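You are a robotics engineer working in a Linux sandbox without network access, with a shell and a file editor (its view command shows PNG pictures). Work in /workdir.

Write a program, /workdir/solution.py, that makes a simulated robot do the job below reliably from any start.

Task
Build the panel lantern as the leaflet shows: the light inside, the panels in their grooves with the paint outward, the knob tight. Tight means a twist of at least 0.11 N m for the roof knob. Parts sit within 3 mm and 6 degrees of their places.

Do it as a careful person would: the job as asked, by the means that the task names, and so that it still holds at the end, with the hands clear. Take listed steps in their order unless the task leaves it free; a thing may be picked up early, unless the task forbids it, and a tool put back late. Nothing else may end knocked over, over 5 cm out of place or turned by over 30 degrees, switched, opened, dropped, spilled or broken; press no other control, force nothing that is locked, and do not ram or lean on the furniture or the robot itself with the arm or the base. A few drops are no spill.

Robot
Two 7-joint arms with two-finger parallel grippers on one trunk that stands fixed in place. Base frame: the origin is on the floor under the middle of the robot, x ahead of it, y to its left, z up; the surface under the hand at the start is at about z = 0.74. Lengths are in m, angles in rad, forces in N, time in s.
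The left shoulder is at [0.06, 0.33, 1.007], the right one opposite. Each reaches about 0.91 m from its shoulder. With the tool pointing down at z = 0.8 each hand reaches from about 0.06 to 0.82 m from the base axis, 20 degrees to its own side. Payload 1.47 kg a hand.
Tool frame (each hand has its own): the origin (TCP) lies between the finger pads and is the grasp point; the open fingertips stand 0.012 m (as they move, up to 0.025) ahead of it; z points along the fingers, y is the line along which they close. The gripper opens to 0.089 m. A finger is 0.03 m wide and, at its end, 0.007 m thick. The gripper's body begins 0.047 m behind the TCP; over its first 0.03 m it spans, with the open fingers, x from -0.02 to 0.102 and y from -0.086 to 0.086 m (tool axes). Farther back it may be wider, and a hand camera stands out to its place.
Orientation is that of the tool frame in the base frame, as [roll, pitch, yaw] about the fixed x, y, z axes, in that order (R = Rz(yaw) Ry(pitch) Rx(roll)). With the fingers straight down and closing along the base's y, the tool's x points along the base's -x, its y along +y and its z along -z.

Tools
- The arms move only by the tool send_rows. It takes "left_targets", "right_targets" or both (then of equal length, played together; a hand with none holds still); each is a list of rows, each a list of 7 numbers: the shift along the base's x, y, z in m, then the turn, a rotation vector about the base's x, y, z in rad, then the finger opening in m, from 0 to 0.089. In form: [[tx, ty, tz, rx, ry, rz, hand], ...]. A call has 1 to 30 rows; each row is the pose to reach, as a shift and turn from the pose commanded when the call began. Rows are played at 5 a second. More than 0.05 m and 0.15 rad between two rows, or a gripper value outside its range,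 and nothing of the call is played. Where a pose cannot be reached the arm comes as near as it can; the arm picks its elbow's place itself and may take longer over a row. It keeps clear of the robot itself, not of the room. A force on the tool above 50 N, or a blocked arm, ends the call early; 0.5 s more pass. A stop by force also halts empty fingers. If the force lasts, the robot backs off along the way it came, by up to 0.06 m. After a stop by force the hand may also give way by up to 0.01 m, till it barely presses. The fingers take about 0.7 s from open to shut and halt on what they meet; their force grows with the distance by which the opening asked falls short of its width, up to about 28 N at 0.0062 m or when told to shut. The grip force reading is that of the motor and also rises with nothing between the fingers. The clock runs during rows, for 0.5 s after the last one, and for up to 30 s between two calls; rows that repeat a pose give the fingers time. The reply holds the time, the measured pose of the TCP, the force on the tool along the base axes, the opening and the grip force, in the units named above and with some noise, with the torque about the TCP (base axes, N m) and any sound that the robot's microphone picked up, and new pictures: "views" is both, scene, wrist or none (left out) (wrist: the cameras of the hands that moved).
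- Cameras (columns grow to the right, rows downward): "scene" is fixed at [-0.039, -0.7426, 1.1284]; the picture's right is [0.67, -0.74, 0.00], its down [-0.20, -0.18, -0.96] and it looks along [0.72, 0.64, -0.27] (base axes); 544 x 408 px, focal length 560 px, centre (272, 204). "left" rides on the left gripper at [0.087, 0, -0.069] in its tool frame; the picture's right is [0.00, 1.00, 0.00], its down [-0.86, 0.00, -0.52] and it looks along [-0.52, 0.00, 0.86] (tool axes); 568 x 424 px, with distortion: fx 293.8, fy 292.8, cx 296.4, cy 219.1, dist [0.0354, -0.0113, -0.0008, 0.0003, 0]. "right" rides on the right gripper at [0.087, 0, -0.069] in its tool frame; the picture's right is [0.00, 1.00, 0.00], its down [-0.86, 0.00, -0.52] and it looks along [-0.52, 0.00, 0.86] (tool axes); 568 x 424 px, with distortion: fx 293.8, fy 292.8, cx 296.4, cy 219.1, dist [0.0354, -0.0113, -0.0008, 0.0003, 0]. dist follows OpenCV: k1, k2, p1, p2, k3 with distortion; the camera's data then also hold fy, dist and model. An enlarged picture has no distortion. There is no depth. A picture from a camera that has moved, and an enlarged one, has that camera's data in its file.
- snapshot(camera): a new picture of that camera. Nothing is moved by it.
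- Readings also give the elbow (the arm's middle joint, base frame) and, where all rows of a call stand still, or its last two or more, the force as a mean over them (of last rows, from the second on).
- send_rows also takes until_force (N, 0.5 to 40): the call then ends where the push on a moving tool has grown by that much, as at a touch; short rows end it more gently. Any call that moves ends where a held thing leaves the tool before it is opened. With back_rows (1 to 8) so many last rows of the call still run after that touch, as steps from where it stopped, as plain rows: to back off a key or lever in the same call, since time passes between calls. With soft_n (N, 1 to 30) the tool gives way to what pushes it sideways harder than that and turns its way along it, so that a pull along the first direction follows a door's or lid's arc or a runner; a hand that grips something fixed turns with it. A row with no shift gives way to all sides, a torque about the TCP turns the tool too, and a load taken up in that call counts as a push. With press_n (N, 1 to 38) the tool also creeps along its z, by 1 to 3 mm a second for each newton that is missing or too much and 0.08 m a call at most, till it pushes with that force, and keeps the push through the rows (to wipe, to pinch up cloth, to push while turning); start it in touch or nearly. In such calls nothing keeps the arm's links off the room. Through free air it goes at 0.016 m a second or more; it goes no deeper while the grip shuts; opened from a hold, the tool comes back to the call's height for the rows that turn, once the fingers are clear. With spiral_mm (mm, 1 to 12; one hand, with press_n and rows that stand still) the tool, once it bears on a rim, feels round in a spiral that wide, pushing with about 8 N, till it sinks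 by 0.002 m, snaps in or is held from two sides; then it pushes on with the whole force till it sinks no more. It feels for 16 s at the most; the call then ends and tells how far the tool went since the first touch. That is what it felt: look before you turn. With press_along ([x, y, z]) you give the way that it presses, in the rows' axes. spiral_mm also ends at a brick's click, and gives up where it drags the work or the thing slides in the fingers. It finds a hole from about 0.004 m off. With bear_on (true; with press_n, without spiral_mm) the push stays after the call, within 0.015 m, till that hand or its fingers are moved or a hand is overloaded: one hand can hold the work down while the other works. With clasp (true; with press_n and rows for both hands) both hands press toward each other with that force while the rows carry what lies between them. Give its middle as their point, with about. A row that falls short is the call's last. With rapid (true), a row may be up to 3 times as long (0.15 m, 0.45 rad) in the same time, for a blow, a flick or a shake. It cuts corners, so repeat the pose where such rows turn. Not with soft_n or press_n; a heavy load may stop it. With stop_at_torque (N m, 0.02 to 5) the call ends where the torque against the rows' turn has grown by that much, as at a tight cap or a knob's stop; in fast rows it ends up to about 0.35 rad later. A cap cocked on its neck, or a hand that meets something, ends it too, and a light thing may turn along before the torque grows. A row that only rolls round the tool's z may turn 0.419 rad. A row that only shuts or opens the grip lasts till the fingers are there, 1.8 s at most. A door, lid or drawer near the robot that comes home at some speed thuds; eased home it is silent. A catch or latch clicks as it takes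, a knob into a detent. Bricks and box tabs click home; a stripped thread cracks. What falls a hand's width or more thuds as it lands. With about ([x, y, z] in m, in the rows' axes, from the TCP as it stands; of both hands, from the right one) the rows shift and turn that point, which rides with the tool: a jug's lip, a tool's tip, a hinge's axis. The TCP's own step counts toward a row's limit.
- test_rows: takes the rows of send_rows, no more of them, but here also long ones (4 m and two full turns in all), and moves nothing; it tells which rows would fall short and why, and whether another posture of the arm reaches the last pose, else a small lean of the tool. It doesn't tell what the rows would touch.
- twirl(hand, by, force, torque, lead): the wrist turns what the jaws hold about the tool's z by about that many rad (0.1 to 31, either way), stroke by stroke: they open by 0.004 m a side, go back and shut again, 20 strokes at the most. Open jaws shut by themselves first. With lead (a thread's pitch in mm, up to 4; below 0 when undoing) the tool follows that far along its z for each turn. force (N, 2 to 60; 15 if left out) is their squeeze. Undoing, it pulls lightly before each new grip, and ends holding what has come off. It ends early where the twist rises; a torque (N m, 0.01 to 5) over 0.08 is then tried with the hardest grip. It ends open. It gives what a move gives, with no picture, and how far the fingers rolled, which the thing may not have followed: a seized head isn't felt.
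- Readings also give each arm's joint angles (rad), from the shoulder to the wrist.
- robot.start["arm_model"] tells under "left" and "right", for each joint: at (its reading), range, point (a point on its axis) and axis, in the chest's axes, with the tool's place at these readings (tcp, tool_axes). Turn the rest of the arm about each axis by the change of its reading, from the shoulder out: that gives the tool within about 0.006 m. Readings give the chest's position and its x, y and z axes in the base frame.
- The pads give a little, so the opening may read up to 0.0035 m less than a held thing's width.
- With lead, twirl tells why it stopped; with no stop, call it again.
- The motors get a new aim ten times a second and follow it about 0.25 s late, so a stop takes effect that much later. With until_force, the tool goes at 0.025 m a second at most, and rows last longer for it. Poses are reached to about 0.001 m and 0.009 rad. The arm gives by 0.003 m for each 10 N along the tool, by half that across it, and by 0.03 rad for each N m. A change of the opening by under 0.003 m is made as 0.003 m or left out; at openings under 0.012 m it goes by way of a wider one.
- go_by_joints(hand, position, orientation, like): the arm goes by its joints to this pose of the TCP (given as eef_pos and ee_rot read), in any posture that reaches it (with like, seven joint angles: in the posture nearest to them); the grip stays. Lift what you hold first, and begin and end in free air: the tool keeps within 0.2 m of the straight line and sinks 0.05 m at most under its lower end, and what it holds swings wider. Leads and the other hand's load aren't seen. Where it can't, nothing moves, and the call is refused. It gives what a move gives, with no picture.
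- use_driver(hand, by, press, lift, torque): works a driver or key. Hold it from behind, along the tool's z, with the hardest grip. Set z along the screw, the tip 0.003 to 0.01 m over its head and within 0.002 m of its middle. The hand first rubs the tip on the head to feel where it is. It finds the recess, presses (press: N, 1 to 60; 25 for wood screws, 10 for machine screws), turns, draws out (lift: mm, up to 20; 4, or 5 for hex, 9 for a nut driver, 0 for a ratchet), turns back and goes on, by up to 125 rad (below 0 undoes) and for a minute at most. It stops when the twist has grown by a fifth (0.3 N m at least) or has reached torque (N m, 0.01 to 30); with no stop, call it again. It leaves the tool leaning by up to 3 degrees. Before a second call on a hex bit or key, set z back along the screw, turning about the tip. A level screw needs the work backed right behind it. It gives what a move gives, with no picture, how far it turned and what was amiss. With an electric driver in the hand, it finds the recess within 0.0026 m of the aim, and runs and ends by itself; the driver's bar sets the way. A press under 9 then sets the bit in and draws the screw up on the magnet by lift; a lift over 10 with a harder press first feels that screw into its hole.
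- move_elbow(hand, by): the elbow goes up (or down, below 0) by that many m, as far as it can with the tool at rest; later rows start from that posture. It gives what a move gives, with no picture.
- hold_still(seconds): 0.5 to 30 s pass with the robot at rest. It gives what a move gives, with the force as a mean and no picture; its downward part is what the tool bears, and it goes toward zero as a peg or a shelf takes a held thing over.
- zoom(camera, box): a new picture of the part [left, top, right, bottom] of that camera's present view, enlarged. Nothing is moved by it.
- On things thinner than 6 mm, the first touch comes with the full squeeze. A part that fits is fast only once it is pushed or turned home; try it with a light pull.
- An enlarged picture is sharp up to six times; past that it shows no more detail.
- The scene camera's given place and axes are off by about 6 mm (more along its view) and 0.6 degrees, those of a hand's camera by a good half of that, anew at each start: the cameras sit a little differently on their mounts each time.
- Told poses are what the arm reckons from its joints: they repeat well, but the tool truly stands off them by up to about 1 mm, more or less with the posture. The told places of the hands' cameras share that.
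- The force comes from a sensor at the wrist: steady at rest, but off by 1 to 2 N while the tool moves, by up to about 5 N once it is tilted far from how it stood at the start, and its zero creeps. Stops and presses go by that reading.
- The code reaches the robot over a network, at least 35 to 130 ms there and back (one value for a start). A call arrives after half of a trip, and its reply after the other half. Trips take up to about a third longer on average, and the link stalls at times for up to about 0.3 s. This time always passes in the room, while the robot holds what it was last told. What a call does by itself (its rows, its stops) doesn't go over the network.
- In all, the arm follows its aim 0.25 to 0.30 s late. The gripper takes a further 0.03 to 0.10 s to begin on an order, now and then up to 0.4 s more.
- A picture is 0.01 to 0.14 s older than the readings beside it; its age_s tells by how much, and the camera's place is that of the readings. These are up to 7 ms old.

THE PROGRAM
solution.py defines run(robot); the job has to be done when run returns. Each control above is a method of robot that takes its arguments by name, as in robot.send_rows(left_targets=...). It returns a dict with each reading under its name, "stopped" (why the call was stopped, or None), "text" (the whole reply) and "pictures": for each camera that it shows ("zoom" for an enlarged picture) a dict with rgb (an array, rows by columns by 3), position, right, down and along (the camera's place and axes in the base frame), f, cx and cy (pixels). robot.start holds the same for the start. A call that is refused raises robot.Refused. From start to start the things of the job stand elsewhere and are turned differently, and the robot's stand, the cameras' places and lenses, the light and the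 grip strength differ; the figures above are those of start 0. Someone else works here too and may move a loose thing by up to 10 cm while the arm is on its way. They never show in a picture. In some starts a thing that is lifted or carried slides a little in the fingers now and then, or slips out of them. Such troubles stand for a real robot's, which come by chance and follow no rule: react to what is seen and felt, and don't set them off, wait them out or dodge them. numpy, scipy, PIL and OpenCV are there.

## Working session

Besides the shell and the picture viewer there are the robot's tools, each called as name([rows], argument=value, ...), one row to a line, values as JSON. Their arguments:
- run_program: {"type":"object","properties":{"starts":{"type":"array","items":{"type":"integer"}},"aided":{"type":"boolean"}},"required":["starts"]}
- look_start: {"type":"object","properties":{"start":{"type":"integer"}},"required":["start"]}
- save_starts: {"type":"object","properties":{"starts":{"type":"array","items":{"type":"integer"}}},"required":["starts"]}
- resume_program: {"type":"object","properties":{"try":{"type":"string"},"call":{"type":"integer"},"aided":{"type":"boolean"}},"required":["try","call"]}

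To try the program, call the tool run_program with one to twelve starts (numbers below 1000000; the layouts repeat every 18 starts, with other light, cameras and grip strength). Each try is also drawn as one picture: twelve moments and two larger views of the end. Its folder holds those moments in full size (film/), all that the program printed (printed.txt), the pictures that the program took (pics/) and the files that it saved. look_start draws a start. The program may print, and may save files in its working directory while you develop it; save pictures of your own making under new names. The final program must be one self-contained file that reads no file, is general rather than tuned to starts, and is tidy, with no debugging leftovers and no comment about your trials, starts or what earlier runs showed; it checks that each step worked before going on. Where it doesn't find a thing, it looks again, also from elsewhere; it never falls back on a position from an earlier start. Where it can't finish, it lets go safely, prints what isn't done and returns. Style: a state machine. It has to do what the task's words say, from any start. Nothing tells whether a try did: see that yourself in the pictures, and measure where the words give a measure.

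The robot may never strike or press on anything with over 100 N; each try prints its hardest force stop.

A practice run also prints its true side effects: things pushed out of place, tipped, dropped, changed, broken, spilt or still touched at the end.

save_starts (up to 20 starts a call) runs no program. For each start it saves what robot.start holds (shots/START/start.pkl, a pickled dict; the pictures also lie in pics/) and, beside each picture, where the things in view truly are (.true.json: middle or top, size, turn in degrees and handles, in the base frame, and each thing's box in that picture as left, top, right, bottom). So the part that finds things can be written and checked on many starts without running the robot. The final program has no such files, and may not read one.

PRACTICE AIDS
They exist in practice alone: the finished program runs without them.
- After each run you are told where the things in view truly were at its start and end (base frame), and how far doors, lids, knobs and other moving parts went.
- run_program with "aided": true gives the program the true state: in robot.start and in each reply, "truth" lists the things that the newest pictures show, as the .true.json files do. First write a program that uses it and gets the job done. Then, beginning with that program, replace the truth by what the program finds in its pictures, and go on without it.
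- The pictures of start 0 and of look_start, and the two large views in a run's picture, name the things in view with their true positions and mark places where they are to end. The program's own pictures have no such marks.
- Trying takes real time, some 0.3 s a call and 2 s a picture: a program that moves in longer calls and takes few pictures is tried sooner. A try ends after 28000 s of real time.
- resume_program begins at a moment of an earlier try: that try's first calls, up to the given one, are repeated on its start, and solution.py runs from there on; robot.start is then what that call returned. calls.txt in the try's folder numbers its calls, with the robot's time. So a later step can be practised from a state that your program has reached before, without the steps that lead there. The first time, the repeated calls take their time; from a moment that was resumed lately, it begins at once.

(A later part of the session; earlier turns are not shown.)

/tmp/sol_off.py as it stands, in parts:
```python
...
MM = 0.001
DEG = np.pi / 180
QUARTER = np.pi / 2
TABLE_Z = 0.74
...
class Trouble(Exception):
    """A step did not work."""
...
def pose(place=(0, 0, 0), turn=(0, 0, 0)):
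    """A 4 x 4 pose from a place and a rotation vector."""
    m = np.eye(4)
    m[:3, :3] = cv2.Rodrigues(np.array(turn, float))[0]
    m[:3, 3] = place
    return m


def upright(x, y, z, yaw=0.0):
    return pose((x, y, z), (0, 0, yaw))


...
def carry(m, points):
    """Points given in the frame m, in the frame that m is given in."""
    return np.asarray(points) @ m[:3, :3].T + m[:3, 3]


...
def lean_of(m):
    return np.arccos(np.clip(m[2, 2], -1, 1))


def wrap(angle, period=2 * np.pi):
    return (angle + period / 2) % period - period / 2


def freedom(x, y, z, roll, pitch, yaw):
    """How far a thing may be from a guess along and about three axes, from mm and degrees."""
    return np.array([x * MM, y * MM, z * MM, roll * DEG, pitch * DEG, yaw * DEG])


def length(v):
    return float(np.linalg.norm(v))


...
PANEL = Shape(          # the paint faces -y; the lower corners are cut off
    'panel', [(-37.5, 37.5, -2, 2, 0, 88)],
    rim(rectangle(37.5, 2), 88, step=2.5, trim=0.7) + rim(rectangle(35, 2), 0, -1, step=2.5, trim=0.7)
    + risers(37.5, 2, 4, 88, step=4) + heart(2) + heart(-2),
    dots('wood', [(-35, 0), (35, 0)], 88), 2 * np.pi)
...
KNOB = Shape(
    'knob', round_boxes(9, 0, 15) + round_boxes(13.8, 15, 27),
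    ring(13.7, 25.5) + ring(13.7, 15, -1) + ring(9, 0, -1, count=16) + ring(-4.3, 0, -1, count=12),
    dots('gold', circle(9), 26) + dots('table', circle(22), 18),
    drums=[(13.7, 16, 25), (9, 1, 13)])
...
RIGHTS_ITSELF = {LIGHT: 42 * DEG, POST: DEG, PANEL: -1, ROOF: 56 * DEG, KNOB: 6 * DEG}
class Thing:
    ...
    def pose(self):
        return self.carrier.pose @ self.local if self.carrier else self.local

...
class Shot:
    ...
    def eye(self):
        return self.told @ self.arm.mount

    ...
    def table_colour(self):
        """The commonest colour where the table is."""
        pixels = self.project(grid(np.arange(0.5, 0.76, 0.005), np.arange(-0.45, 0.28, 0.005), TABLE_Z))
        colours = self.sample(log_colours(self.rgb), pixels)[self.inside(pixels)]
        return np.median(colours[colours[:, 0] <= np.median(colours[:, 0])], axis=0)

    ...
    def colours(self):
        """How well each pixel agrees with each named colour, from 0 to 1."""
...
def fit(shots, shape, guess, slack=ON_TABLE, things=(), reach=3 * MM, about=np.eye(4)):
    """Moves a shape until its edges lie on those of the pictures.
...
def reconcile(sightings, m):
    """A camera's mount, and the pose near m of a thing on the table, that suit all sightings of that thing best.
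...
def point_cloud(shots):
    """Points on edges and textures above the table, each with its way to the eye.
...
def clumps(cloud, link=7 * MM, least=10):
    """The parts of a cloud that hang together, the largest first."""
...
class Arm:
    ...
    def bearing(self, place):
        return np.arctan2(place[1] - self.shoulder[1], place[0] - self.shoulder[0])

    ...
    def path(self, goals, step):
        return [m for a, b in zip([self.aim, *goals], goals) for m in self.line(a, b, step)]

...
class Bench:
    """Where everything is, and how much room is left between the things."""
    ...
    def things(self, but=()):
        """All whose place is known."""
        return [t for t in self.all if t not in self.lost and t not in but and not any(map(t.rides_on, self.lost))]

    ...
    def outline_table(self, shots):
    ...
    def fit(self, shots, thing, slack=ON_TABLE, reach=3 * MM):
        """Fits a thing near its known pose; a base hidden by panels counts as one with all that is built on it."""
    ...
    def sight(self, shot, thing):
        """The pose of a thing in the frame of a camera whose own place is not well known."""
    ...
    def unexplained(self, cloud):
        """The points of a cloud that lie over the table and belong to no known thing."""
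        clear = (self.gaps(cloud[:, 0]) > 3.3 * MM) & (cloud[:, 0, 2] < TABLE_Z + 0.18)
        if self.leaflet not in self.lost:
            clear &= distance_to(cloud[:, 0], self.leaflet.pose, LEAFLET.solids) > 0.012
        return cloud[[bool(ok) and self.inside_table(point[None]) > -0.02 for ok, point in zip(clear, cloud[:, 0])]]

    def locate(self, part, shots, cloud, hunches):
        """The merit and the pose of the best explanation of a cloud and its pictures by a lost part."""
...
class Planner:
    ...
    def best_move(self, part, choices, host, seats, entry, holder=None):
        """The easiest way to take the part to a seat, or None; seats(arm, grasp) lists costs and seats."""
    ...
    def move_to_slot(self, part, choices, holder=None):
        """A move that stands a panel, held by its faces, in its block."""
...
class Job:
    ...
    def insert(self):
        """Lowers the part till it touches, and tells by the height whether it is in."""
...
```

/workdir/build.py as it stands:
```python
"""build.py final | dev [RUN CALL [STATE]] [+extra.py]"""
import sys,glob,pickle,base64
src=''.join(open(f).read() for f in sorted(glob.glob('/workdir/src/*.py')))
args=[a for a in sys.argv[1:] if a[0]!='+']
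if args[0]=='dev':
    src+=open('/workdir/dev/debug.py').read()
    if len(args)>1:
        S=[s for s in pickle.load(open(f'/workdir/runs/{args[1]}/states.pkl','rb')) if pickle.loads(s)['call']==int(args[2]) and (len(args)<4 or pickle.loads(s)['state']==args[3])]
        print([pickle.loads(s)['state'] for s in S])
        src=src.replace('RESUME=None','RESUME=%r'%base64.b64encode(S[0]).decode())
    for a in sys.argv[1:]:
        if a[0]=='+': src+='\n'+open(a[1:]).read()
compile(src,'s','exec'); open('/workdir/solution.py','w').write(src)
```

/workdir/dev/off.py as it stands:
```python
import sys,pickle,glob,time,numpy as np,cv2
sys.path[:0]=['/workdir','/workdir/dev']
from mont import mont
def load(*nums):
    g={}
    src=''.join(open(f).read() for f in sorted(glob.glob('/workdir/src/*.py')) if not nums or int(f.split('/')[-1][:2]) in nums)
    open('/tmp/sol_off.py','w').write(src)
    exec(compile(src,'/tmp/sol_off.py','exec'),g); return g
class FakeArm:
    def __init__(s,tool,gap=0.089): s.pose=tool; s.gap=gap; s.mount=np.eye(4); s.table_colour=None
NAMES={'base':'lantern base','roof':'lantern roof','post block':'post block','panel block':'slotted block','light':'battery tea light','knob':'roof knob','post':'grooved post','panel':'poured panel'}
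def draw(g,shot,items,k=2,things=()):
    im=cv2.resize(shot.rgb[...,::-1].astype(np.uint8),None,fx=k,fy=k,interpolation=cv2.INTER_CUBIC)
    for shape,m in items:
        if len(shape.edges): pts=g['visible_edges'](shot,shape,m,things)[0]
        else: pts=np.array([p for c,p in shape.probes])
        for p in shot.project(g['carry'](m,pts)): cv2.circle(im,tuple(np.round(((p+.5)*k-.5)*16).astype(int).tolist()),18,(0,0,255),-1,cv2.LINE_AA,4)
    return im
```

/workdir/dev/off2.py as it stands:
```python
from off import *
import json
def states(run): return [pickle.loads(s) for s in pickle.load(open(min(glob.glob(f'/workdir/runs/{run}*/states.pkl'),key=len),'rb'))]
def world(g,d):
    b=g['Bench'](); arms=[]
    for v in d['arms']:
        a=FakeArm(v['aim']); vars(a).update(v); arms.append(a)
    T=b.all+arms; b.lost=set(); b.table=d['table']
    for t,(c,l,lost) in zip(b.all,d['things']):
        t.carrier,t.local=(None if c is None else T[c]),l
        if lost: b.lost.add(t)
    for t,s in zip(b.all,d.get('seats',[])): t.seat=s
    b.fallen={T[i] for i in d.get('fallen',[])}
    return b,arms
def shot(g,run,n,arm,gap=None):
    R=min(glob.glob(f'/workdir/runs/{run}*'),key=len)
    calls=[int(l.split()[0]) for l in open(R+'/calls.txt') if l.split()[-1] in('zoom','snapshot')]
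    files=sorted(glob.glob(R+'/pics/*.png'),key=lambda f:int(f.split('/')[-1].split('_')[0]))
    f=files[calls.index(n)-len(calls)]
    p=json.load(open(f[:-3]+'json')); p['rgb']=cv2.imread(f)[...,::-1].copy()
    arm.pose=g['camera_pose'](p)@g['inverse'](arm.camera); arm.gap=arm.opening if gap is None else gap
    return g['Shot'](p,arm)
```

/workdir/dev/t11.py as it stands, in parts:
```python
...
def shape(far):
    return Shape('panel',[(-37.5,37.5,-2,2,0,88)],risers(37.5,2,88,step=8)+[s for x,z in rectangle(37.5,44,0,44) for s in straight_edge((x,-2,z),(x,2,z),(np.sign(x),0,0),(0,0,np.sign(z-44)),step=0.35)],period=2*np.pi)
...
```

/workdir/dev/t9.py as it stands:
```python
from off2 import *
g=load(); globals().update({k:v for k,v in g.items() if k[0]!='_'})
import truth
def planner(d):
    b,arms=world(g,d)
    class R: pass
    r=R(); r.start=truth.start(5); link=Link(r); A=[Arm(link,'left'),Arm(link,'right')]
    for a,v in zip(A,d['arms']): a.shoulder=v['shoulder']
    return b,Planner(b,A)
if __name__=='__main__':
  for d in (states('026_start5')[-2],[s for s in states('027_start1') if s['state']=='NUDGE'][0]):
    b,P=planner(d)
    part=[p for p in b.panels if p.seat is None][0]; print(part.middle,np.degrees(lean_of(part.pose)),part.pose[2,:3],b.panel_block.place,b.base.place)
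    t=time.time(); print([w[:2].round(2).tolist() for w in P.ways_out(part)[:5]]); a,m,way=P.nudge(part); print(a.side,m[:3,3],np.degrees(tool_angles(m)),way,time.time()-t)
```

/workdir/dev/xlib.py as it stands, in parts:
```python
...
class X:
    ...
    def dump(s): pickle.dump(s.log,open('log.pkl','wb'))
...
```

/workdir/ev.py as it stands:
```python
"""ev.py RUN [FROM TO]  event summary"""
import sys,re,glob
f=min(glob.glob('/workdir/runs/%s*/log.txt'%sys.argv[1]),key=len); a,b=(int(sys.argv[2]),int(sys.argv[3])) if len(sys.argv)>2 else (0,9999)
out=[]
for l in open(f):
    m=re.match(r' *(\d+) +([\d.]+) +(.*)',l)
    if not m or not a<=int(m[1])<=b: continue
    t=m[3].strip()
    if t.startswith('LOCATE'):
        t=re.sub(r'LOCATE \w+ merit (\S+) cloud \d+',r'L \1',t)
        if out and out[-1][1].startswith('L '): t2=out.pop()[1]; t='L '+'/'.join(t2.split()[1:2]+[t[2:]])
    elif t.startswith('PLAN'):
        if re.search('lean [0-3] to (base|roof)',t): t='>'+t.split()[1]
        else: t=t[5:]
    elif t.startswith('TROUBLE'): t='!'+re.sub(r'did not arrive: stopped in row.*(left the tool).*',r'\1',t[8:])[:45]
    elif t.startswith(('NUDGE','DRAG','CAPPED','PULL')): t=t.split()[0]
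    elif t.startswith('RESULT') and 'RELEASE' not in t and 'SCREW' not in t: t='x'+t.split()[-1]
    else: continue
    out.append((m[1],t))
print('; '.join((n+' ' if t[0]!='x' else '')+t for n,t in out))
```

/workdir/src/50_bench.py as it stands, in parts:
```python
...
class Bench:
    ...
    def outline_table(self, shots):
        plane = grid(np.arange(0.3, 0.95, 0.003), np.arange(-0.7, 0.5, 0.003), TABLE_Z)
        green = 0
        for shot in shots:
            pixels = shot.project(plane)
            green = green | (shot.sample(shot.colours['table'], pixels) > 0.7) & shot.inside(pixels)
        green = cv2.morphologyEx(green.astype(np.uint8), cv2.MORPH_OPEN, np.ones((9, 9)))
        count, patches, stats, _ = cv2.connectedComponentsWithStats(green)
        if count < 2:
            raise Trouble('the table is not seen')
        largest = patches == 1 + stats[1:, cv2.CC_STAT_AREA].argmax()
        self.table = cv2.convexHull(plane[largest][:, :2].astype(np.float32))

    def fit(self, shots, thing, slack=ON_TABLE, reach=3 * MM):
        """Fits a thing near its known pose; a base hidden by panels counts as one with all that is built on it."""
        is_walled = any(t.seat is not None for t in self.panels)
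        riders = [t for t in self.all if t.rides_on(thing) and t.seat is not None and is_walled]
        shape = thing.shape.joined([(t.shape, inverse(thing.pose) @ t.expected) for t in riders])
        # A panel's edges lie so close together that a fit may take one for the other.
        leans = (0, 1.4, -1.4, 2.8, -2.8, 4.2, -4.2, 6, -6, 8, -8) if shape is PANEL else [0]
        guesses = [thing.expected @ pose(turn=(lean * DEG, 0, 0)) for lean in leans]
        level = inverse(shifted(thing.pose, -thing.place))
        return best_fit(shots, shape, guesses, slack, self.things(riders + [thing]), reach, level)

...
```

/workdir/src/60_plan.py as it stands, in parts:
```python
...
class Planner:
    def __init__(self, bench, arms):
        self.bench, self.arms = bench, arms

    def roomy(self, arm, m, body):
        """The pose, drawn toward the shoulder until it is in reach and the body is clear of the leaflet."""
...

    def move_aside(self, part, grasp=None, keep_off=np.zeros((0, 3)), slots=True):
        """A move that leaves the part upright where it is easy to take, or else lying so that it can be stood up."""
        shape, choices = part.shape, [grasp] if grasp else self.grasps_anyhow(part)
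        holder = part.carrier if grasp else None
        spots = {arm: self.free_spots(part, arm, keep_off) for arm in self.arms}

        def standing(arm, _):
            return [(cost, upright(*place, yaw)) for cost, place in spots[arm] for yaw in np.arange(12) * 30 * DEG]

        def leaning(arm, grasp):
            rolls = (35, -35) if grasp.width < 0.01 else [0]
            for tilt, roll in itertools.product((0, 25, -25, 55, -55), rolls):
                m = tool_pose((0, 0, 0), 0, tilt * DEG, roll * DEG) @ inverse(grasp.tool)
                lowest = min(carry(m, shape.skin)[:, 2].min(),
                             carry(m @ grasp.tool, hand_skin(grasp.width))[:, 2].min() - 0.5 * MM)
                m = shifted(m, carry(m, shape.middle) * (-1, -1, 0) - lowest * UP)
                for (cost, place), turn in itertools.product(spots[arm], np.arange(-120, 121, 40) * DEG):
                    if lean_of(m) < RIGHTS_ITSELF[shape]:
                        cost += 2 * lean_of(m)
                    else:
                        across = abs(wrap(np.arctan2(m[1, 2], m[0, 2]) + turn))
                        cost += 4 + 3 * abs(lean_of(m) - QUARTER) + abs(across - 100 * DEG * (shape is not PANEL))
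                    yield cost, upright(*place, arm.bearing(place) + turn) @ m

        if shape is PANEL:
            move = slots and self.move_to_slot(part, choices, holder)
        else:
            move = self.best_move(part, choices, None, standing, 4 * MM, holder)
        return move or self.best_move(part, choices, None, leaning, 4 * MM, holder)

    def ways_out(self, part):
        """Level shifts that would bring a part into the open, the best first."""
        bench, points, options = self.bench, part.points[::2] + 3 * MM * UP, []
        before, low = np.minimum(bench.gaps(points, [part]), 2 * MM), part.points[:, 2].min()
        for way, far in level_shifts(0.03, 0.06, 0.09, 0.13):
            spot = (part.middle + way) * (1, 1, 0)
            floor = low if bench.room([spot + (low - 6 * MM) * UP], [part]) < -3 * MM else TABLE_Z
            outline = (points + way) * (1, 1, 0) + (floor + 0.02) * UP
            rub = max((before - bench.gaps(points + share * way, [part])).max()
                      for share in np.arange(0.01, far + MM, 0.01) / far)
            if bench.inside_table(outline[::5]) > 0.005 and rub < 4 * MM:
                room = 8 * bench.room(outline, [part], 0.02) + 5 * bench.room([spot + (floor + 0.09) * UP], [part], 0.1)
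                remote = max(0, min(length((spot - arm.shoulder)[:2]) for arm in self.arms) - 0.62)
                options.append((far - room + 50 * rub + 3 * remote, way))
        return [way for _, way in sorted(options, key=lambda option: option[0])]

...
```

```bash
cd /workdir; cat > dev/e28.py <<'E'
import sys; sys.path.insert(0,'dev'); from ed import *
sub(P,'''        self.bench, self.arms = bench, arms
''','''        self.bench, self.arms = bench, arms
        self.laid = []          # poses chosen before for laying a part down on the way to standing it up
''')
sub(P,'''    def move_aside(self, part''','''    def righting(self, part, m, bearing):
        """How awkward it would be to stand up a part that is let go at m and comes to lie."""
        middle, heading = carry(m, part.shape.middle), np.arctan2(m[1, 2], m[0, 2])
        cost = 3 * abs(lean_of(m) - QUARTER) + abs(abs(wrap(heading - bearing)) - 100 * DEG * (part.shape is not PANEL))
        return cost + 3 * sum(length(middle - carry(other, part.shape.middle)) < 0.04 and m[:3, 2] @ other[:3, 2] > 0.7
                              for other in self.laid)

    def move_aside(self, part''')
cut(P,'''                    if lean_of(m) < RIGHTS_ITSELF[shape]:
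''','''    def ways_out''','''                    seat = upright(*place, arm.bearing(place) + turn) @ m
                    if lean_of(m) < RIGHTS_ITSELF[shape]:
                        yield cost + 2 * lean_of(m), seat
                    else:
                        yield cost + 4 + self.righting(part, seat, arm.bearing(place)), seat

        if shape is PANEL:
            move = slots and self.move_to_slot(part, choices, holder)
        else:
            move = self.best_move(part, choices, None, standing, 4 * MM, holder)
        if not move:
            move = self.best_move(part, choices, None, leaning, 4 * MM, holder)
            self.laid += [move.seat] if move else []
        return move

''')
E
python3 dev/e28.py; cd dev; (timeout 200 python3 k1.py knob 30 0 > /tmp/k0.txt 2>&1 &  timeout 200 python3 k1.py post 20 1 > /tmp/k1.txt 2>&1; wait); cat /tmp/k0.txt /tmp/k1.txt
```

```text
047_start240 OK 445,7/90/-176 460,20/90/37 460,20/90/-140 460,20/0/0 4s
041_start216 FAIL 698,0/89/164 NONE 1s
047_start241 OK 599,-132/180/-106 560,-159/90/120 560,-159/90/-83 560,-159/0/0 7s
041_start222 OK 469,-158/90/44 460,-139/89/47 460,-139/89/172 460,-139/0/0 5s
041_start222 OK 764,-31/180/-129 540,-159/89/118 460,-139/89/45 460,-139/89/171 460,-139/0/0 6s
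041_start218 FAIL 671,32/89/31 NONE 1s
knob ok 28 of 30 mean moves 1.8571428571428572
047_start244 OK 715,289/90/154 680,260/89/-105 480,260/90/85 480,260/0/0 6s
post ok 20 of 20 mean moves 1.5
```

```bash
cd /workdir/dev; cat c5.py | head -40; echo ------; cat h3.py | head -40; echo -----; cat x9.py | head -30; grep -l "locate" *.py
```

```text
from off2 import *
import re,collections
g=load(); globals().update({k:v for k,v in g.items() if k[0]!='_'})
D=pickle.load(open('/tmp/cal.pkl','rb')); E=collections.defaultdict(list); t0=time.time()
runs=sorted({o['run'] for o in D})[int(sys.argv[1])::2]
for run in runs:
    S=states(run); d=next(s for s in S if s['state']!='SURVEY' and all(a['calibrated'] for a in s['arms'])); b0,arms=world(g,d)
    for o in D:
        if o['run']==run: arms[o['k']].mount=reconcile([v[:2] for v in o['views']],o['guess'])[0]
    ns=[int(l.split()[0]) for l in open(f'/workdir/runs/{run}/calls.txt') if l.split()[-1]=='snapshot'][:2]
    shots=[shot(g,run,n,a,0.089) for n,a in zip(ns,arms)]
    true={}
    for l in open(f'/workdir/runs/{run}/log.txt'):
        m=re.search(r'fit (\D+) \[.* at (\S+) (\S+) .* T (\S+) (\S+)',l)
        if m and (int(l.split()[0])<=d['call'] or 'block' in m[1]): true.setdefault(m[1],np.array([float(m[2])+float(m[4]),float(m[3])+float(m[5])]))
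    b=Bench(); b.base.pose=b0.base.pose; b.lost.discard(b.base)
    for t in b.all[1:7]:
        ok=b.find(shots,t); n=t.shape.name
        if n in true:
            e=length(t.place[:2]*1000-true[n]) if ok else 999; E[n].append(e)
            if e>5: print(run,n,round(e),(t.place[:2]*1000-true[n]).round())
print({n:(len(v),np.percentile(v,[50,90]).round(1).tolist()) for n,v in E.items()},time.time()-t0)
------
import re,glob,numpy as np
for f in sorted(glob.glob('runs/02[78]*/log.txt')):
    L=open(f).read().split('\n'); cur=None; out=[]; head=None
    for l in L:
        m=re.match(r' *(\d+) +[\d.]+ +(.*)',l)
        if not m: continue
        t=m[2]
        if t.startswith('PLAN'): cur=[] if re.search('panel.*to base',t) else None; held=False; n0=m[1]
        if cur is None: continue
        if t.startswith('ALIGN'): held=True
        h=re.search(r'h/t/r (\S+)',t)
        if h: head=np.radians(float(h[1]))
        k=re.match(r'fit panel \[.*share (\S+) n \d+ d \((\S+) (\S+) (\S+) \| (\S+) (\S+) (\S+)\).* T (\S+) (\S+) (\S+)',t)
        if k and held:
            v=list(map(float,k.groups())); cur.append((v[0],v[1],v[3],v[5],v[7]*np.cos(head)+v[8]*np.sin(head),v[9]))
        if t.startswith(('RELEASE','TROUBLE')):
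            if cur and (max(abs(c[4]) for c in cur)>1.8 or max(abs(c[5]) for c in cur)>1.8 or max(abs(c[2]) for c in cur)>1):
                print(f[5:16],n0,t[:7],' | '.join('%.2f d %.1f %.1f %.1f T %.1f %.1f'%c for c in cur[:2]+cur[2:][-1:]),len(cur))
            elif cur: out.append(1)
            cur=None
    N=globals().get('N',0)+len(out)
print(N,'fine')
-----
def _exp(self):
    b=self.bench; arm=self.take_turn(self.arms[0]); roof=b.roof
    def truth():
        arm.snapshot()
    for name,heading,rock,lift in (('along',81,0,0),('along up',81,0,2),('along rock',81,-4,0),('along rock+',81,4,0),('across rock',-9,-5,0),('across rock+',-9,5,0)):
        self.travel(arm,self.planner.vantage(arm,b.base.place+0.1*UP)); ok=b.find([arm.snapshot()],b.base,b.base.place[:2]-.06,b.base.place[:2]+.06)
        log('EXP base',ok,(b.base.place*1000).round(1),name)
        g=min(FOR_BUILDING[ROOF],key=lambda g:abs(wrap(tool_angles(roof.pose@g.tool)[0]-heading*DEG))); start=roof.pose@g.tool
        arm.opening=g.opening; self.travel(arm,start); arm.set_fingers(0)
        c=pose(carry(roof.pose,(0,0,0))); m=shifted(c@pose(turn=(0,rock*DEG,0))@inverse(c)@arm.aim,lift*MM*UP)
        arm.feel(m,shifted(m,(-.025,0,0)),force=20,step=2*MM)
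        arm.set_fingers(g.opening); arm.move(shifted(arm.aim,0.03*UP),step=.012)
    self.travel(arm,self.planner.vantage(arm,b.base.place+0.1*UP)); ok=b.find([arm.snapshot()],b.base,b.base.place[:2]-.06,b.base.place[:2]+.06)
    log('EXP base',ok,(b.base.place*1000).round(1))
    return State.END
Job.choose=_exp
debug.py
e11.py
e8.py
e9.py
```

```bash
cd /workdir/dev; grep -n "RESUME" -B1 -A22 debug.py | sed -n 1,90p; grep -n "def _save\|def save" -A16 debug.py | head -40
```

```text
124-Job.insert=_insert
125:RESUME=None
126-import time; _T0=time.time()
127-_pa=paint_ahead
128-def paint_ahead(shot,m,things):
129-    s=shot.sample
130-    def smp(im,px,*a):
131-        r=s(im,px,*a); log('    PAINT bare %.2f n %d eye %.3f'%(r.mean(),r.size,carry(inverse(m),shot.eye[:3,3])[1])); return r
132-    shot.sample=smp
133-    try: r=_pa(shot,m,things); log('    PAINT',_vs(PANEL,r)); return r
134-    finally: del shot.sample
135-def run(robot):
136:    j=_J[0]=_restore(robot,pickle.loads(base64.b64decode(RESUME))) if RESUME else Job(robot)
137-    try: j.run()
138-    except Exception: log(traceback.format_exc()); print(traceback.format_exc()[-600:])
139-    import time; log('END real %.0f cpu %.0f'%(time.time()-_T0,time.process_time()))
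```

```bash
cd /workdir/dev; grep -n "def _restore" -B14 -A18 debug.py | cut -c1-260; python3 - <<'E'
from off2 import *
d=states('047_start246')[-3]
print({k:(v if k not in('things','arms','table','seats') else '..') for k,v in d.items()}); print(list(d['arms'][0]))
E
sed -n '/^def _vs/,/^def /p' debug.py | head -20
```

```text
65-    r=_fit(shots,shape,guess,slack,things,*a,**kw)
66-    if not _QUIET[0] and sys._getframe(1).f_code.co_name!='judge': log('    fit',shape.name,[s.n for s in shots],'share %.2f n %d'%(r.share,r.count),'d',_p(r.pose,guess),'at %.1f %.1f %.1f'%tuple(r.pose[:3,3]*1000),('mount '+_p(shots[0].arm.mount)) if 'moun
67-    for s in shots:
68-        key=(shape.name,tuple(np.round(r.pose[:2,3]/0.03)))
69-        if r.share>=getattr(s,'best',{}).get(key,0):
70-            s.best={**getattr(s,'best',{}),key:r.share}
71-            s.marks[key]=s.project(carry(r.pose,visible_edges(s,shape,r.pose,things)[0]))
72-    return r
73-def _dump(j):
74-    T=j.bench.all+j.arms; ix=lambda t:None if t is None else T.index(t); m=j.move
75-    mv=lambda m:m and dict(vars(m),part=ix(m.part),arm=ix(m.arm),host=ix(m.host),grasp=tuple(m.grasp),then=mv(m.then))
76-    return dict(call=_N[0],state=j.state.name,things=[(ix(t.carrier),t.local.copy(),t in j.bench.lost) for t in j.bench.all],seats=[t.seat for t in j.bench.all],fallen=[ix(t) for t in j.bench.fallen],table=j.bench.table,
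77-        arms=[{k:v for k,v in vars(a).items() if k!='link'} for a in j.arms],
78-        origins=[t.origin for t in j.bench.all],move=mv(m))
79:def _restore(robot,d):
80-    class R: start=dict(robot.start,**{'arm_model':{s:dict(point=[[0,0,0]]) for s in('left','right')},'pictures':{s:dict(f=1,cx=0,cy=0,rgb=np.zeros((2,2,3)),position=[0,0,0],right=[1,0,0],down=[0,1,0],along=[0,0,1]) for s in('left','right')}})
81-    j=Job(R); j.link.robot=robot; T=j.bench.all+j.arms; ob=lambda i:None if i is None else T[i]
82-    j.bench.lost=set(); j.bench.table=d['table']; j.state=State[d['state']]
83-    for t,(c,l,lost) in zip(j.bench.all,d['things']):
84-        t.carrier,t.local=ob(c),l
85-        if lost: j.bench.lost.add(t)
86-    for t,s in zip(j.bench.all,d['seats']): t.seat=s
87-    j.bench.fallen={T[i] for i in d.get('fallen',[])}
88-    for a,v in zip(j.arms,d['arms']):
89-        vars(a).update(v)
90-        if length((a.aim-a.pose)[:3,3])>0.003: print('aim differs',a.side,a.aim[:3,3],a.pose[:3,3]); a.aim=a.pose
91-    def mv(m):
92-        if not m: return None
93-        r=Move(ob(m['part']),ob(m['arm']),Grasp(*m['grasp']),ob(m['host']),m['seat'],m['entry'],mv(m.get('then')))
94-        vars(r).update({k:v for k,v in m.items() if k not in('part','arm','host','grasp','then')}); return r
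95-    j.move=mv(d['move'])
96-    for t,o in zip(j.bench.all,d.get('origins',[])): t.origin=o
97-    _N[0]=d['call']; return j
{'call': 394, 'state': 'SCREW', 'things': '..', 'seats': '..', 'fallen': [], 'table': '..', 'arms': '..', 'origins': [None, array([[ 0.84477649,  0.53511931,  0.        ,  0.55943333],
       [-0.53511931,  0.84477649,  0.        , -0.41824696],
       [ 0.        ,  0.        ,  1.        ,  0.7402918 ],
       [ 0.        ,  0.        ,  0.        ,  1.        ]]), None, None, array([[ 0.8660254 ,  0.5       ,  0.        ,  0.51861337],
       [-0.5       ,  0.8660254 ,  0.        ,  0.1816873 ],
       [ 0.        ,  0.        ,  1.        ,  0.74      ],
       [ 0.        ,  0.        ,  0.        ,  1.        ]]), array([[ 1.        ,  0.        ,  0.        ,  0.74263424],
       [ 0.        ,  1.        ,  0.        , -0.41104048],
       [ 0.        ,  0.        ,  1.        ,  0.74      ],
       [ 0.        ,  0.        ,  0.        ,  1.        ]]), None, array([[ 0.99878997,  0.0489093 ,  0.00514578,  0.7797692 ],
       [-0.04888902,  0.99879622, -0.0039966 , -0.1982115 ],
       [-0.00533506,  0.0037402 ,  0.99997877,  0.74804922],
       [ 0.        ,  0.        ,  0.        ,  1.        ]]), array([[-0.04490948,  0.9989829 ,  0.00403846,  0.72013838],
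       [-0.99898625, -0.04489635, -0.00328526, -0.1949926 ],
       [-0.00310061, -0.0041819 ,  0.99998645,  0.74799181],
       [ 0.        ,  0.        ,  0.        ,  1.        ]]), array([[ 0.04808213, -0.9988409 ,  0.00222703,  0.71718453],
       [ 0.99884026,  0.04807628, -0.00260723, -0.25485087],
       [ 0.00249714,  0.00234981,  0.99999412,  0.74792164],
       [ 0.        ,  0.        ,  0.        ,  1.        ]]), array([[-9.98940714e-01, -4.60136019e-02, -4.45907501e-04,
         7.77677370e-01],
       [ 4.60126997e-02, -9.98939128e-01,  1.85757318e-03,
        -2.59156494e-01],
       [-5.30908083e-04,  1.83508807e-03,  9.99998175e-01,
         7.47968888e-01],
       [ 0.00000000e+00,  0.00000000e+00,  0.00000000e+00,
         1.00000000e+00]]), array([[-4.41108139e-01,  8.97442355e-01,  4.56395357e-03,
         6.13243957e-01],
       [-8.97453644e-01, -4.41106546e-01, -1.40434271e-03,
         1.36230097e-01],
       [ 7.52873161e-04, -4.71540376e-03,  9.99988599e-01,
         7.48013936e-01],
       [ 0.00000000e+00,  0.00000000e+00,  0.00000000e+00,
         1.00000000e+00]]), array([[-4.48171835e-01,  8.93946943e-01,  9.32465354e-04,
         6.93638263e-01],
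       [-8.93947181e-01, -4.48170691e-01, -1.21198517e-03,
         9.58591392e-02],
       [-6.65546799e-04, -1.37675239e-03,  9.99998831e-01,
         7.47896511e-01],
       [ 0.00000000e+00,  0.00000000e+00,  0.00000000e+00,
         1.00000000e+00]]), array([[-0.44936443,  0.89207305,  0.04772088,  0.6535934 ],
       [-0.89334675, -0.44861517, -0.02600009,  0.11619593],
       [-0.00178566, -0.05431481,  0.99852226,  0.74802283],
       [ 0.        ,  0.        ,  0.        ,  1.        ]]), array([[-0.44648692,  0.89453221, -0.02148384,  0.61319914],
       [-0.89478927, -0.44639172,  0.00930598,  0.13570367],
       [-0.00126571,  0.02337851,  0.99972588,  0.74798283],
       [ 0.        ,  0.        ,  0.        ,  1.        ]])], 'move': {'part': 5, 'arm': 16, 'grasp': (array([[ 1.        ,  0.        ,  0.        ,  0.        ],
       [ 0.        , -1.        ,  0.        ,  0.        ],
       [ 0.        ,  0.        , -1.        ,  0.03410069],
       [ 0.        ,  0.        ,  0.        ,  1.        ]]), array([[1.   , 0.   , 0.   , 0.   ],
       [0.   , 1.   , 0.   , 0.   ],
       [0.   , 0.   , 1.   , 0.018],
       [0.   , 0.   , 0.   , 1.   ]]), 0.0275, 0.052000000000000005, 0.016, array([0.002     , 0.0015    , 0.002     , 0.00523599, 0.00872665,
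       0.        ]), 0.0), 'host': 1, 'seat': array([[1.   , 0.   , 0.   , 0.   ],
       [0.   , 1.   , 0.   , 0.   ],
       [0.   , 0.   , 1.   , 0.028],
       [0.   , 0.   , 0.   , 1.   ]]), 'entry': 0.012, 'then': None, 'tries': 0, 'is_first': True, 'gauged': False, 'goal': array([[ 0.91077517,  0.4127987 , -0.00926397,  0.59055941],
       [ 0.41274413, -0.91081798, -0.00727225, -0.03586749],
       [-0.01143977,  0.00279974, -0.99993064,  0.91395523],
       [ 0.        ,  0.        ,  0.        ,  1.        ]])}}
['side', 'sign', 'shoulder', 'lens', 'picture_size', 'camera', 'mount', 'calibrated', 'parked', 'fell_short', 'shortfalls', 'table_colour', 'dice', 'opening', 'aim']
def _vs(shape,m):
    T=_TRUTH[0]
    if not T: return ''
    if isinstance(T,dict): T=T.get('things',sum((v if isinstance(v,list) else v.get('things',[]) for v in T.values() if isinstance(v,(list,dict))),[]))
    c=carry(m,(0,0,0.0145 if shape is KNOB else shape.height/2)); T=[t for t in T if t['name']==_NAMES.get(shape.name)]
    if not T: return 'T?'
    t=min(T,key=lambda t:length(t['centre']-c))
    return 'T %.1f %.1f %.1f y%.0f t%s'%(*((t['centre']-c)*1000),np.degrees(wrap(t['yaw']*DEG-yaw_of(m),shape.period or 1e-6)),t['tilt'])
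_QUIET=[0]; _bf=best_fit
def best_fit(shots,shape,guesses,*a):
```

```bash
cd /workdir/dev; cat > mk.py <<'E'
"""a states.pkl for a run of the final build, from its pictures and the true places"""
from off2 import *
g=load(); globals().update({k:v for k,v in g.items() if k[0]!='_'})
def make(run,call,base0,base,pb,qb,knob,state='SURVEY'):
    d=states('047_start246')[-3]; b,arms=world(g,d)
    R=f'/workdir/runs/{run}'; pcs=[(int(l.split()[0]),l.split()[-1]) for l in open(R+'/calls.txt') if l.split()[-1] in('zoom','snapshot')]
    b0=Bench(); b0.base.pose=upright(*base0[:2],TABLE_Z,base0[2]*DEG); b0.lost.discard(b0.base)
    for k,a in enumerate(arms):
        a.mount=np.eye(4); s=shot(g,run,pcs[k][0],a,0.089); a.table_colour=s.table_colour()
    for k,a in enumerate(arms[::-1]):
        S=[]
        for n,_ in pcs[2+5*k:7+5*k]:
            s=shot(g,run,n,a,0.089); S.append((s.told,b0.sight(s,b0.base))); a.mount,b0.base.pose=reconcile(S,b0.base.expected)
        print(a.mount[:3,3]*1000,b0.base.place)
    b0.outline_table([shot(g,run,pcs[k][0],a,0.089) for k,a in enumerate(arms)])
    for v,a in zip(d['arms'],arms): v.update(mount=a.mount,table_colour=a.table_colour,parked=False,shortfalls=[])
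    up=lambda p:upright(*p[:2],TABLE_Z,p[2]*DEG)
    th=d['things']; th[0]=(None,up(base),False); th[2]=(None,up(pb),False); th[3]=(None,up(qb),False); th[5]=(None,upright(*knob),True)
    d.update(call=call,state=state,table=b0.table,move=None,fallen=[5],origins=[None]*15)
    pickle.dump([pickle.dumps(d)],open(R+'/states.pkl','wb')); return d
if __name__=='__main__':
    d=make('048_start253',425,(0.645,-0.109,6),(0.573,-0.066,21),(0.609,0.075,-83),(0.706,-0.28,-84),(0.69,-0.42,0.9)); print(d['table'].reshape(-1,2).min(0),d['table'].reshape(-1,2).max(0),d['table'].reshape(-1,2).round(2).tolist())
    d=make('048_start252',475,(0.704,-0.036,178),(0.59,-0.021,176),(0.605,0.129,-81),(0.707,-0.2195,-82),(0.47,0.04,0.78))
E
python3 mk.py; cat > k2.py <<'E'
from off2 import *
g=load(); globals().update({k:v for k,v in g.items() if k[0]!='_'})
run='048_start253'; b,arms=world(g,states(run)[0]); a=arms[1]
R=f'/workdir/runs/{run}'; ns=[int(l.split()[0]) for l in open(R+'/calls.txt') if l.split()[-1]=='zoom' and 424<int(l.split()[0])<506]
true=upright(0.736,-0.558,TABLE_Z+0.027)@pose(turn=(0,np.pi,0)); ims=[]
for i in range(0,len(ns)-4,5):
    views=[shot(g,run,n,a,0.089) for n in ns[i:i+5]]
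    raw=point_cloud(views); cloud=b.unexplained(raw); near=lambda c:(np.linalg.norm(c[:,0]-carry(true,KNOB.middle),axis=1)<0.025).sum()
    merit,m=b.locate(b.knob,views[1:],cloud,[])
    f=fit(views[1:],KNOB,true,freedom(3,3,3,4,4,4),b.things(),3*MM,pose(KNOB.middle))
    print(ns[i],len(raw),near(raw),near(cloud),[len(c) for c in clumps(cloud)[:4]],'%.2f'%merit,m is not None and (carry(m,KNOB.middle)*1000).round(),m is not None and round(np.degrees(lean_of(m))),'true fit %.2f %d'%f[1:],(f.pose[:3,3]*1000).round())
E
python3 k2.py
```

```text
[0.59684344 0.62736623 0.42033144] [ 0.64509346 -0.10805378  0.74      ]
[4.55214838 0.19584642 1.17055891] [ 0.64520346 -0.10830189  0.74      ]
[ 0.459 -0.331] [0.882 0.29 ] [[0.8799999952316284, 0.1899999976158142], [0.8799999952316284, 0.28999999165534973], [0.4699999988079071, 0.28999999165534973], [0.46000000834465027, 0.28999999165534973], [0.46000000834465027, 0.10999999940395355], [0.46000000834465027, -0.30000001192092896], [0.46000000834465027, -0.33000001311302185], [0.49000000953674316, -0.33000001311302185], [0.8199999928474426, -0.30000001192092896], [0.8799999952316284, 0.11999999731779099]]
[-2.15949253  0.25770081 -0.29111453] [ 0.70386096 -0.0361373   0.74      ]
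[-3.38594647 -2.30896575 -2.06409293] [ 0.70468003 -0.03552652  0.74      ]
425 815 0 0 [] 0.00 False False true fit 0.00 0 [ 736. -558.  767.]
435 694 112 0 [11] 0.22 [ 765. -317.  756.] 17 true fit 0.86 212 [ 737. -557.  767.]
445 549 0 0 [] 0.00 False False true fit 0.00 0 [ 736. -558.  767.]
455 337 151 0 [] 0.00 False False true fit 0.80 344 [ 736. -556.  769.]
465 356 175 0 [] 0.00 False False true fit 0.89 343 [ 737. -557.  767.]
475 135 135 0 [] 0.00 False False true fit 0.90 292 [ 737. -557.  768.]
485 663 0 0 [11, 10] 0.23 [ 731. -238.  767.] 179 true fit 0.00 0 [ 736. -558.  767.]
495 176 132 0 [] 0.00 False False true fit 0.80 336 [ 736. -556.  770.]
```

```bash
cd /workdir/dev; cat > k3.py <<'E'
from off2 import *
g=load(); globals().update({k:v for k,v in g.items() if k[0]!='_'})
d=states('047_start246')[-3]; b,arms=world(g,d); out=[]
for R in sorted(glob.glob('/workdir/runs/04[58]_start*')+glob.glob('/workdir/runs/037_start*')):
    run=R.split('/')[-1]
    pcs=[int(l.split()[0]) for l in open(R+'/calls.txt') if l.split()[-1] in('zoom','snapshot')]
    shots=[]
    for k,a in enumerate(arms):
        a.mount=np.eye(4); s=shot(g,run,pcs[k],a,0.089); a.table_colour=s.table_colour(); s.colours; shots.append(s)
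    b.outline_table(shots); T=b.table.reshape(-1,2)
    out.append('%s %s %s'%(run[-3:],(T.min(0)*100).round().astype(int).tolist(),(T.max(0)*100).round().astype(int).tolist()))
    if run.endswith('253'):
        cv2.imwrite('/tmp/p.png',np.vstack([np.hstack([s.rgb[...,::-1] for s in shots]),np.hstack([np.dstack([s.colours['table']*255]*3) for s in shots])]))
print(' | '.join(out))
E
python3 k3.py
```

```text
200 [40, -68] [88, 34] | 201 [41, -68] [88, 34] | 202 [46, -67] [88, 28] | 203 [40, -68] [88, 33] | 204 [41, -67] [88, 34] | 205 [40, -68] [88, 33] | 206 [41, -68] [88, 34] | 207 [41, -68] [88, 34] | 208 [41, -68] [88, 34] | 209 [40, -68] [88, 34] | 210 [46, -68] [88, 29] | 211 [46, -68] [88, 29] | 236 [40, -67] [88, 33] | 237 [41, -68] [88, 34] | 238 [46, -68] [88, 28] | 239 [41, -68] [88, 34] | 240 [40, -68] [88, 34] | 241 [41, -68] [89, 34] | 242 [40, -68] [88, 34] | 243 [41, -68] [88, 34] | 244 [41, -68] [88, 34] | 245 [40, -68] [88, 34] | 246 [46, -68] [89, 29] | 247 [46, -68] [88, 29] | 248 [41, -68] [88, 34] | 249 [40, -68] [89, 34] | 250 [40, -68] [88, 34] | 251 [40, -68] [88, 29] | 252 [41, -68] [88, 34] | 253 [46, -68] [88, 29] | 254 [40, -68] [88, 34] | 255 [40, -67] [88, 34] | 256 [46, -68] [88, 30] | 257 [41, -68] [88, 34] | 258 [40, -68] [88, 34] | 259 [40, -68] [88, 34][ WARN:0@5.621] global loadsave.cpp:1063 imwrite_ Unsupported depth image for selected encoder is fallbacked to CV_8U.
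```

View /tmp/p.png

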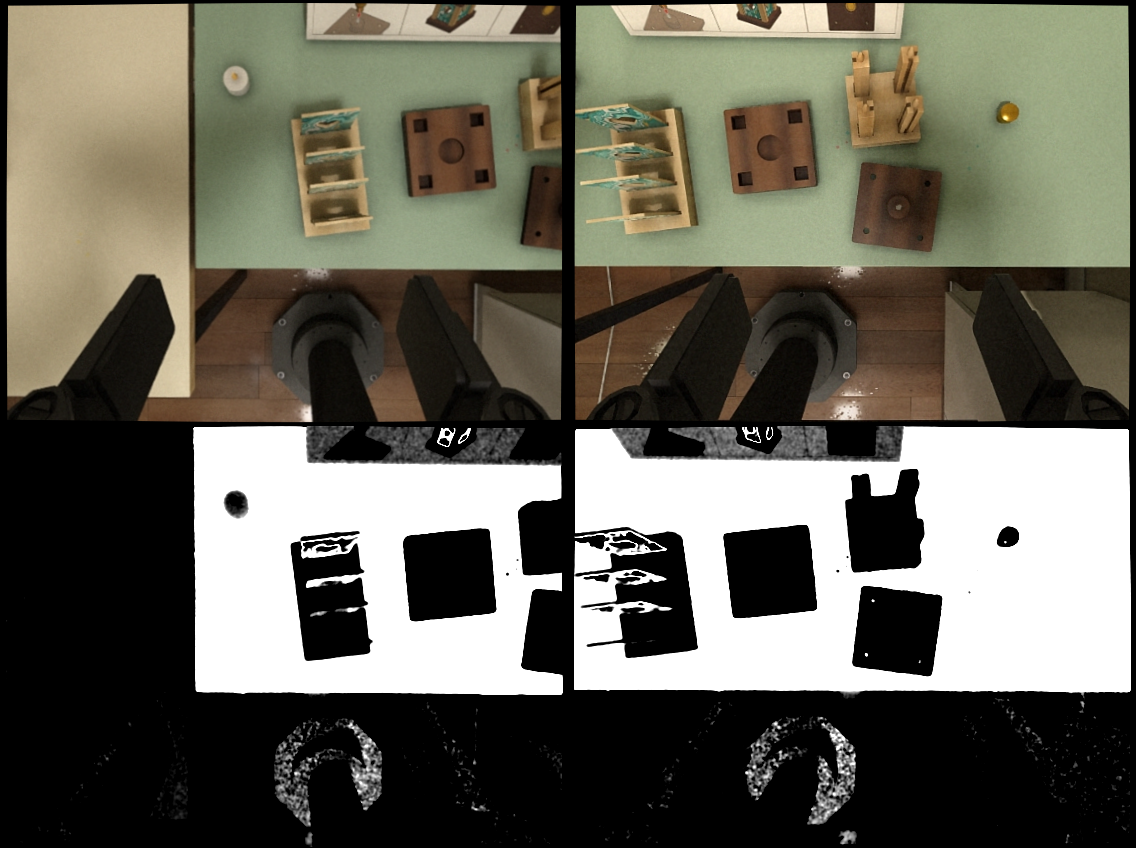

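```bash
cd /workdir; cat > dev/e29.py <<'E'
import sys; sys.path.insert(0,'dev'); from ed import *
cut(B,'''        count, patches, stats, _ =''','''    def fit(self''','''        _, patches, stats, _ = cv2.connectedComponentsWithStats(green)
        large = (patches > 0) & (stats[patches, cv2.CC_STAT_AREA] > 600)        # the things may cut the table in two
        if not large.any():
            raise Trouble('the table is not seen')
        self.table = cv2.convexHull(plane[large][:, :2].astype(np.float32))

''')
E
python3 dev/e29.py; cd dev; sed -i 's/out.append(.*/out.append("%s %s %s %d"%(run[-3:],(T.min(0)*100).round().astype(int).tolist(),(T.max(0)*100).round().astype(int).tolist(),cv2.contourArea(b.table)*1e4))/' k3.py; python3 k3.py 2>/dev/null; python3 mk.py | head -3 | cut -c1-100; python3 k2.py
```

```text
200 [40, -68] [88, 34] 4814 | 201 [41, -68] [88, 34] 4813 | 202 [46, -67] [88, 28] 4054 | 203 [40, -68] [88, 33] 4799 | 204 [41, -67] [88, 34] 4782 | 205 [40, -68] [88, 33] 4786 | 206 [41, -68] [88, 34] 4769 | 207 [41, -68] [88, 34] 4803 | 208 [41, -68] [88, 34] 4800 | 209 [40, -68] [88, 34] 4823 | 210 [46, -68] [88, 29] 4070 | 211 [46, -68] [88, 29] 4064 | 236 [40, -67] [88, 33] 4778 | 237 [41, -68] [88, 34] 4790 | 238 [46, -68] [88, 28] 4006 | 239 [41, -68] [88, 34] 4776 | 240 [40, -68] [88, 34] 4794 | 241 [41, -68] [89, 34] 4791 | 242 [40, -68] [88, 34] 4817 | 243 [41, -68] [88, 34] 4810 | 244 [41, -68] [88, 34] 4768 | 245 [40, -68] [88, 34] 4851 | 246 [46, -68] [89, 29] 4105 | 247 [46, -68] [88, 29] 4074 | 248 [41, -68] [88, 34] 4791 | 249 [40, -68] [89, 34] 4844 | 250 [40, -68] [88, 34] 4821 | 251 [40, -68] [88, 29] 4604 | 252 [41, -68] [88, 34] 4790 | 253 [46, -68] [88, 29] 4073 | 254 [40, -68] [88, 34] 4857 | 255 [40, -67] [88, 34] 4785 | 256 [46,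 -68] [88, 30] 4109 | 257 [41, -68] [88, 34] 4808 | 258 [40, -68] [88, 34] 4811 | 259 [40, -68] [88, 34] 4839
[0.59684344 0.62736623 0.42033144] [ 0.64509346 -0.10805378  0.74      ]
[4.55214838 0.19584642 1.17055891] [ 0.64520346 -0.10830189  0.74      ]
[ 0.459 -0.682] [0.882 0.29 ] [[0.8799999952316284, 0.1899999976158142], [0.8799999952316284, 0.2899
425 815 0 0 [78] 0.00 [ 708. -321.  755.] 166 true fit 0.00 0 [ 736. -558.  767.]
435 694 112 112 [117, 13, 10] 0.61 [ 737. -556.  754.] 179 true fit 0.86 212 [ 737. -557.  767.]
445 549 0 0 [35] 0.23 [ 685. -338.  757.] 33 true fit 0.00 0 [ 736. -558.  767.]
455 337 151 151 [102, 42, 15] 0.63 [ 736. -556.  756.] 179 true fit 0.80 344 [ 736. -556.  769.]
465 356 175 175 [175, 11] 0.71 [ 737. -557.  754.] 178 true fit 0.89 343 [ 737. -557.  767.]
475 135 135 135 [133] 0.71 [ 737. -557.  754.] 179 true fit 0.90 292 [ 737. -557.  768.]
485 663 0 0 [11, 10] 0.23 [ 731. -238.  767.] 179 true fit 0.00 0 [ 736. -558.  767.]
495 176 132 132 [128, 20] 0.61 [ 736. -556.  756.] 179 true fit 0.80 336 [ 736. -556.  770.]
```

```bash
cd /workdir; sed -n 415,426p runs/048_start253/calls.txt | tr '\n' ';'; cd dev; sed -i "s/make('048_start253',425/make('048_start253',422/; s/(0.69,-0.42,0.9))/(0.69,-0.42,0.9),'HUNT')/; s/(0.47,0.04,0.78))/(0.47,0.04,0.78),'HUNT')/; s/make('048_start252',475/make('048_start252',578/" mk.py; python3 mk.py >/dev/null; cd ..; python3 build.py dev 048_start253 422
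```

```text
415 683.7 s send_rows;416 685.3 s send_rows;417 687.6 s send_rows;418 688.4 s send_rows;419 690.9 s send_rows;420 690.9 s snapshot;421 693.8 s send_rows;422 693.9 s snapshot;423 697.0 s send_rows;424 699.3 s send_rows;425 699.4 s zoom;426 700.6 s send_rows;['HUNT']
```

resume_program(try="048_start253", call=422, aided=true)

```text
start 253: the program ran to its end; ended at 1641 s after 322 calls; force stops 0; side effects: none; picture: runs/049_start253/film.png
truly, at the start (base frame, m): lantern base middle [0.645, -0.109, 0.751], turned 6.0 degrees; battery tea light middle [0.755, 0.22, 0.758], turned 136.0 degrees; grooved post middle [0.673, -0.253, 0.806], turned -84.0 degrees; grooved post middle [0.679, -0.313, 0.806], turned 96.0 degrees; grooved post middle [0.733, -0.247, 0.806], turned 6.0 degrees; grooved post middle [0.739, -0.307, 0.806], turned -174.0 degrees; poured panel middle [0.541, 0.066, 0.792], turned -83.0 degrees; poured panel middle [0.588, 0.072, 0.792], turned -83.0 degrees; poured panel middle [0.63, 0.077, 0.792], turned -83.0 degrees; poured panel middle [0.677, 0.083, 0.792], turned -83.0 degrees; lantern roof middle [0.556, -0.303, 0.76], turned -7.0 degrees; roof knob middle [0.699, -0.471, 0.754], turned -43.0 degrees; slotted block middle [0.609, 0.075, 0.751], turned -83.0 degrees; post block middle [0.706, -0.28, 0.752], turned -84.0 degrees
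truly, at the end (base frame, m): lantern base middle [0.573, -0.065, 0.751], turned 22.0 degrees; battery tea light middle [0.572, -0.064, 0.774], turned 93.0 degrees; grooved post middle [0.597, -0.009, 0.806], turned -158.0 degrees; grooved post middle [0.517, -0.04, 0.806], turned -69.0 degrees; grooved post middle [0.548, -0.12, 0.806], turned 21.0 degrees; grooved post middle [0.629, -0.089, 0.806], turned 112.0 degrees; poured panel middle [0.557, -0.024, 0.806], turned -158.0 degrees; poured panel middle [0.532, -0.08, 0.806], turned -68.0 degrees; poured panel middle [0.589, -0.105, 0.806], turned 22.0 degrees; poured panel middle [0.613, -0.048, 0.806], turned 112.0 degrees; lantern roof middle [0.573, -0.065, 0.872], turned 22.0 degrees; roof knob middle [0.573, -0.065, 0.895], turned 97.0 degrees
aim differs left [0.38 0.42 1.08] [0.5096 0.1283 1.1099]
aim differs right [ 0.5909 -0.0361  0.922 ] [ 0.5102 -0.2504  1.1097]
ALIGN: the right hand did not arrive: stopped in row 16 (right hand): the held thing left the tool; the commanded pose is now the measured one
ALIGN: the left hand lost what it held
The lantern is built.
```

```bash
cd /workdir; python3 ev.py 049_start253 | fold -w 200; python3 build.py dev 048_start252 578
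```

```text
443 L 0.70/0.76 mid 737 -557 754 lean 179 T -0.8 -1.3 0.7 y0 t180; 443 knob lean 179 to table lean 95 w 28 ov 11; 480 L 0.58/0.70 mid 624 -568 754 lean 90 T -0.3 -1.6 -0.3 y0 t90; 480 knob lean 90 to 
table lean 0 w 28 ov 11; 497 >knob; 505 !the right hand left the tool; 531 L 0.69/0.80 mid 601 -201 755 lean 180 T -0.0 -0.9 0.3 y0 t180; 531 knob lean 180 to table lean 95 w 28 ov 11; 566 L 0.64/0.75
 mid 564 -231 753 lean 73 T 0.2 -1.3 -0.2 y-0 t73; 566 knob lean 73 to table lean 5 w 28 ov 7; 603 L 0.67/0.77 mid 567 264 755 lean 180 T -0.0 -0.9 -0.1 y-0 t180; 603 knob lean 180 to table lean 95 w 
28 ov 11; 638 L 0.67/0.76 mid 543 189 755 lean 179 T 0.5 -0.4 -0.1 y0 t180; 638 knob lean 179 to table lean 95 w 28 ov 11; 649 !the left hand lost what it held; 685 L 0.61/0.69/0.76 mid 581 164 754 le
an 90 T 0.4 0.6 -0.1 y0 t90; 685 knob lean 90 to table lean 5 w 28 ov 11; 723 L 0.56/0.73 mid 580 200 754 lean 1 T 0.1 -0.9 -0.8 y0 t0; 725 >knob
['HUNT']
```

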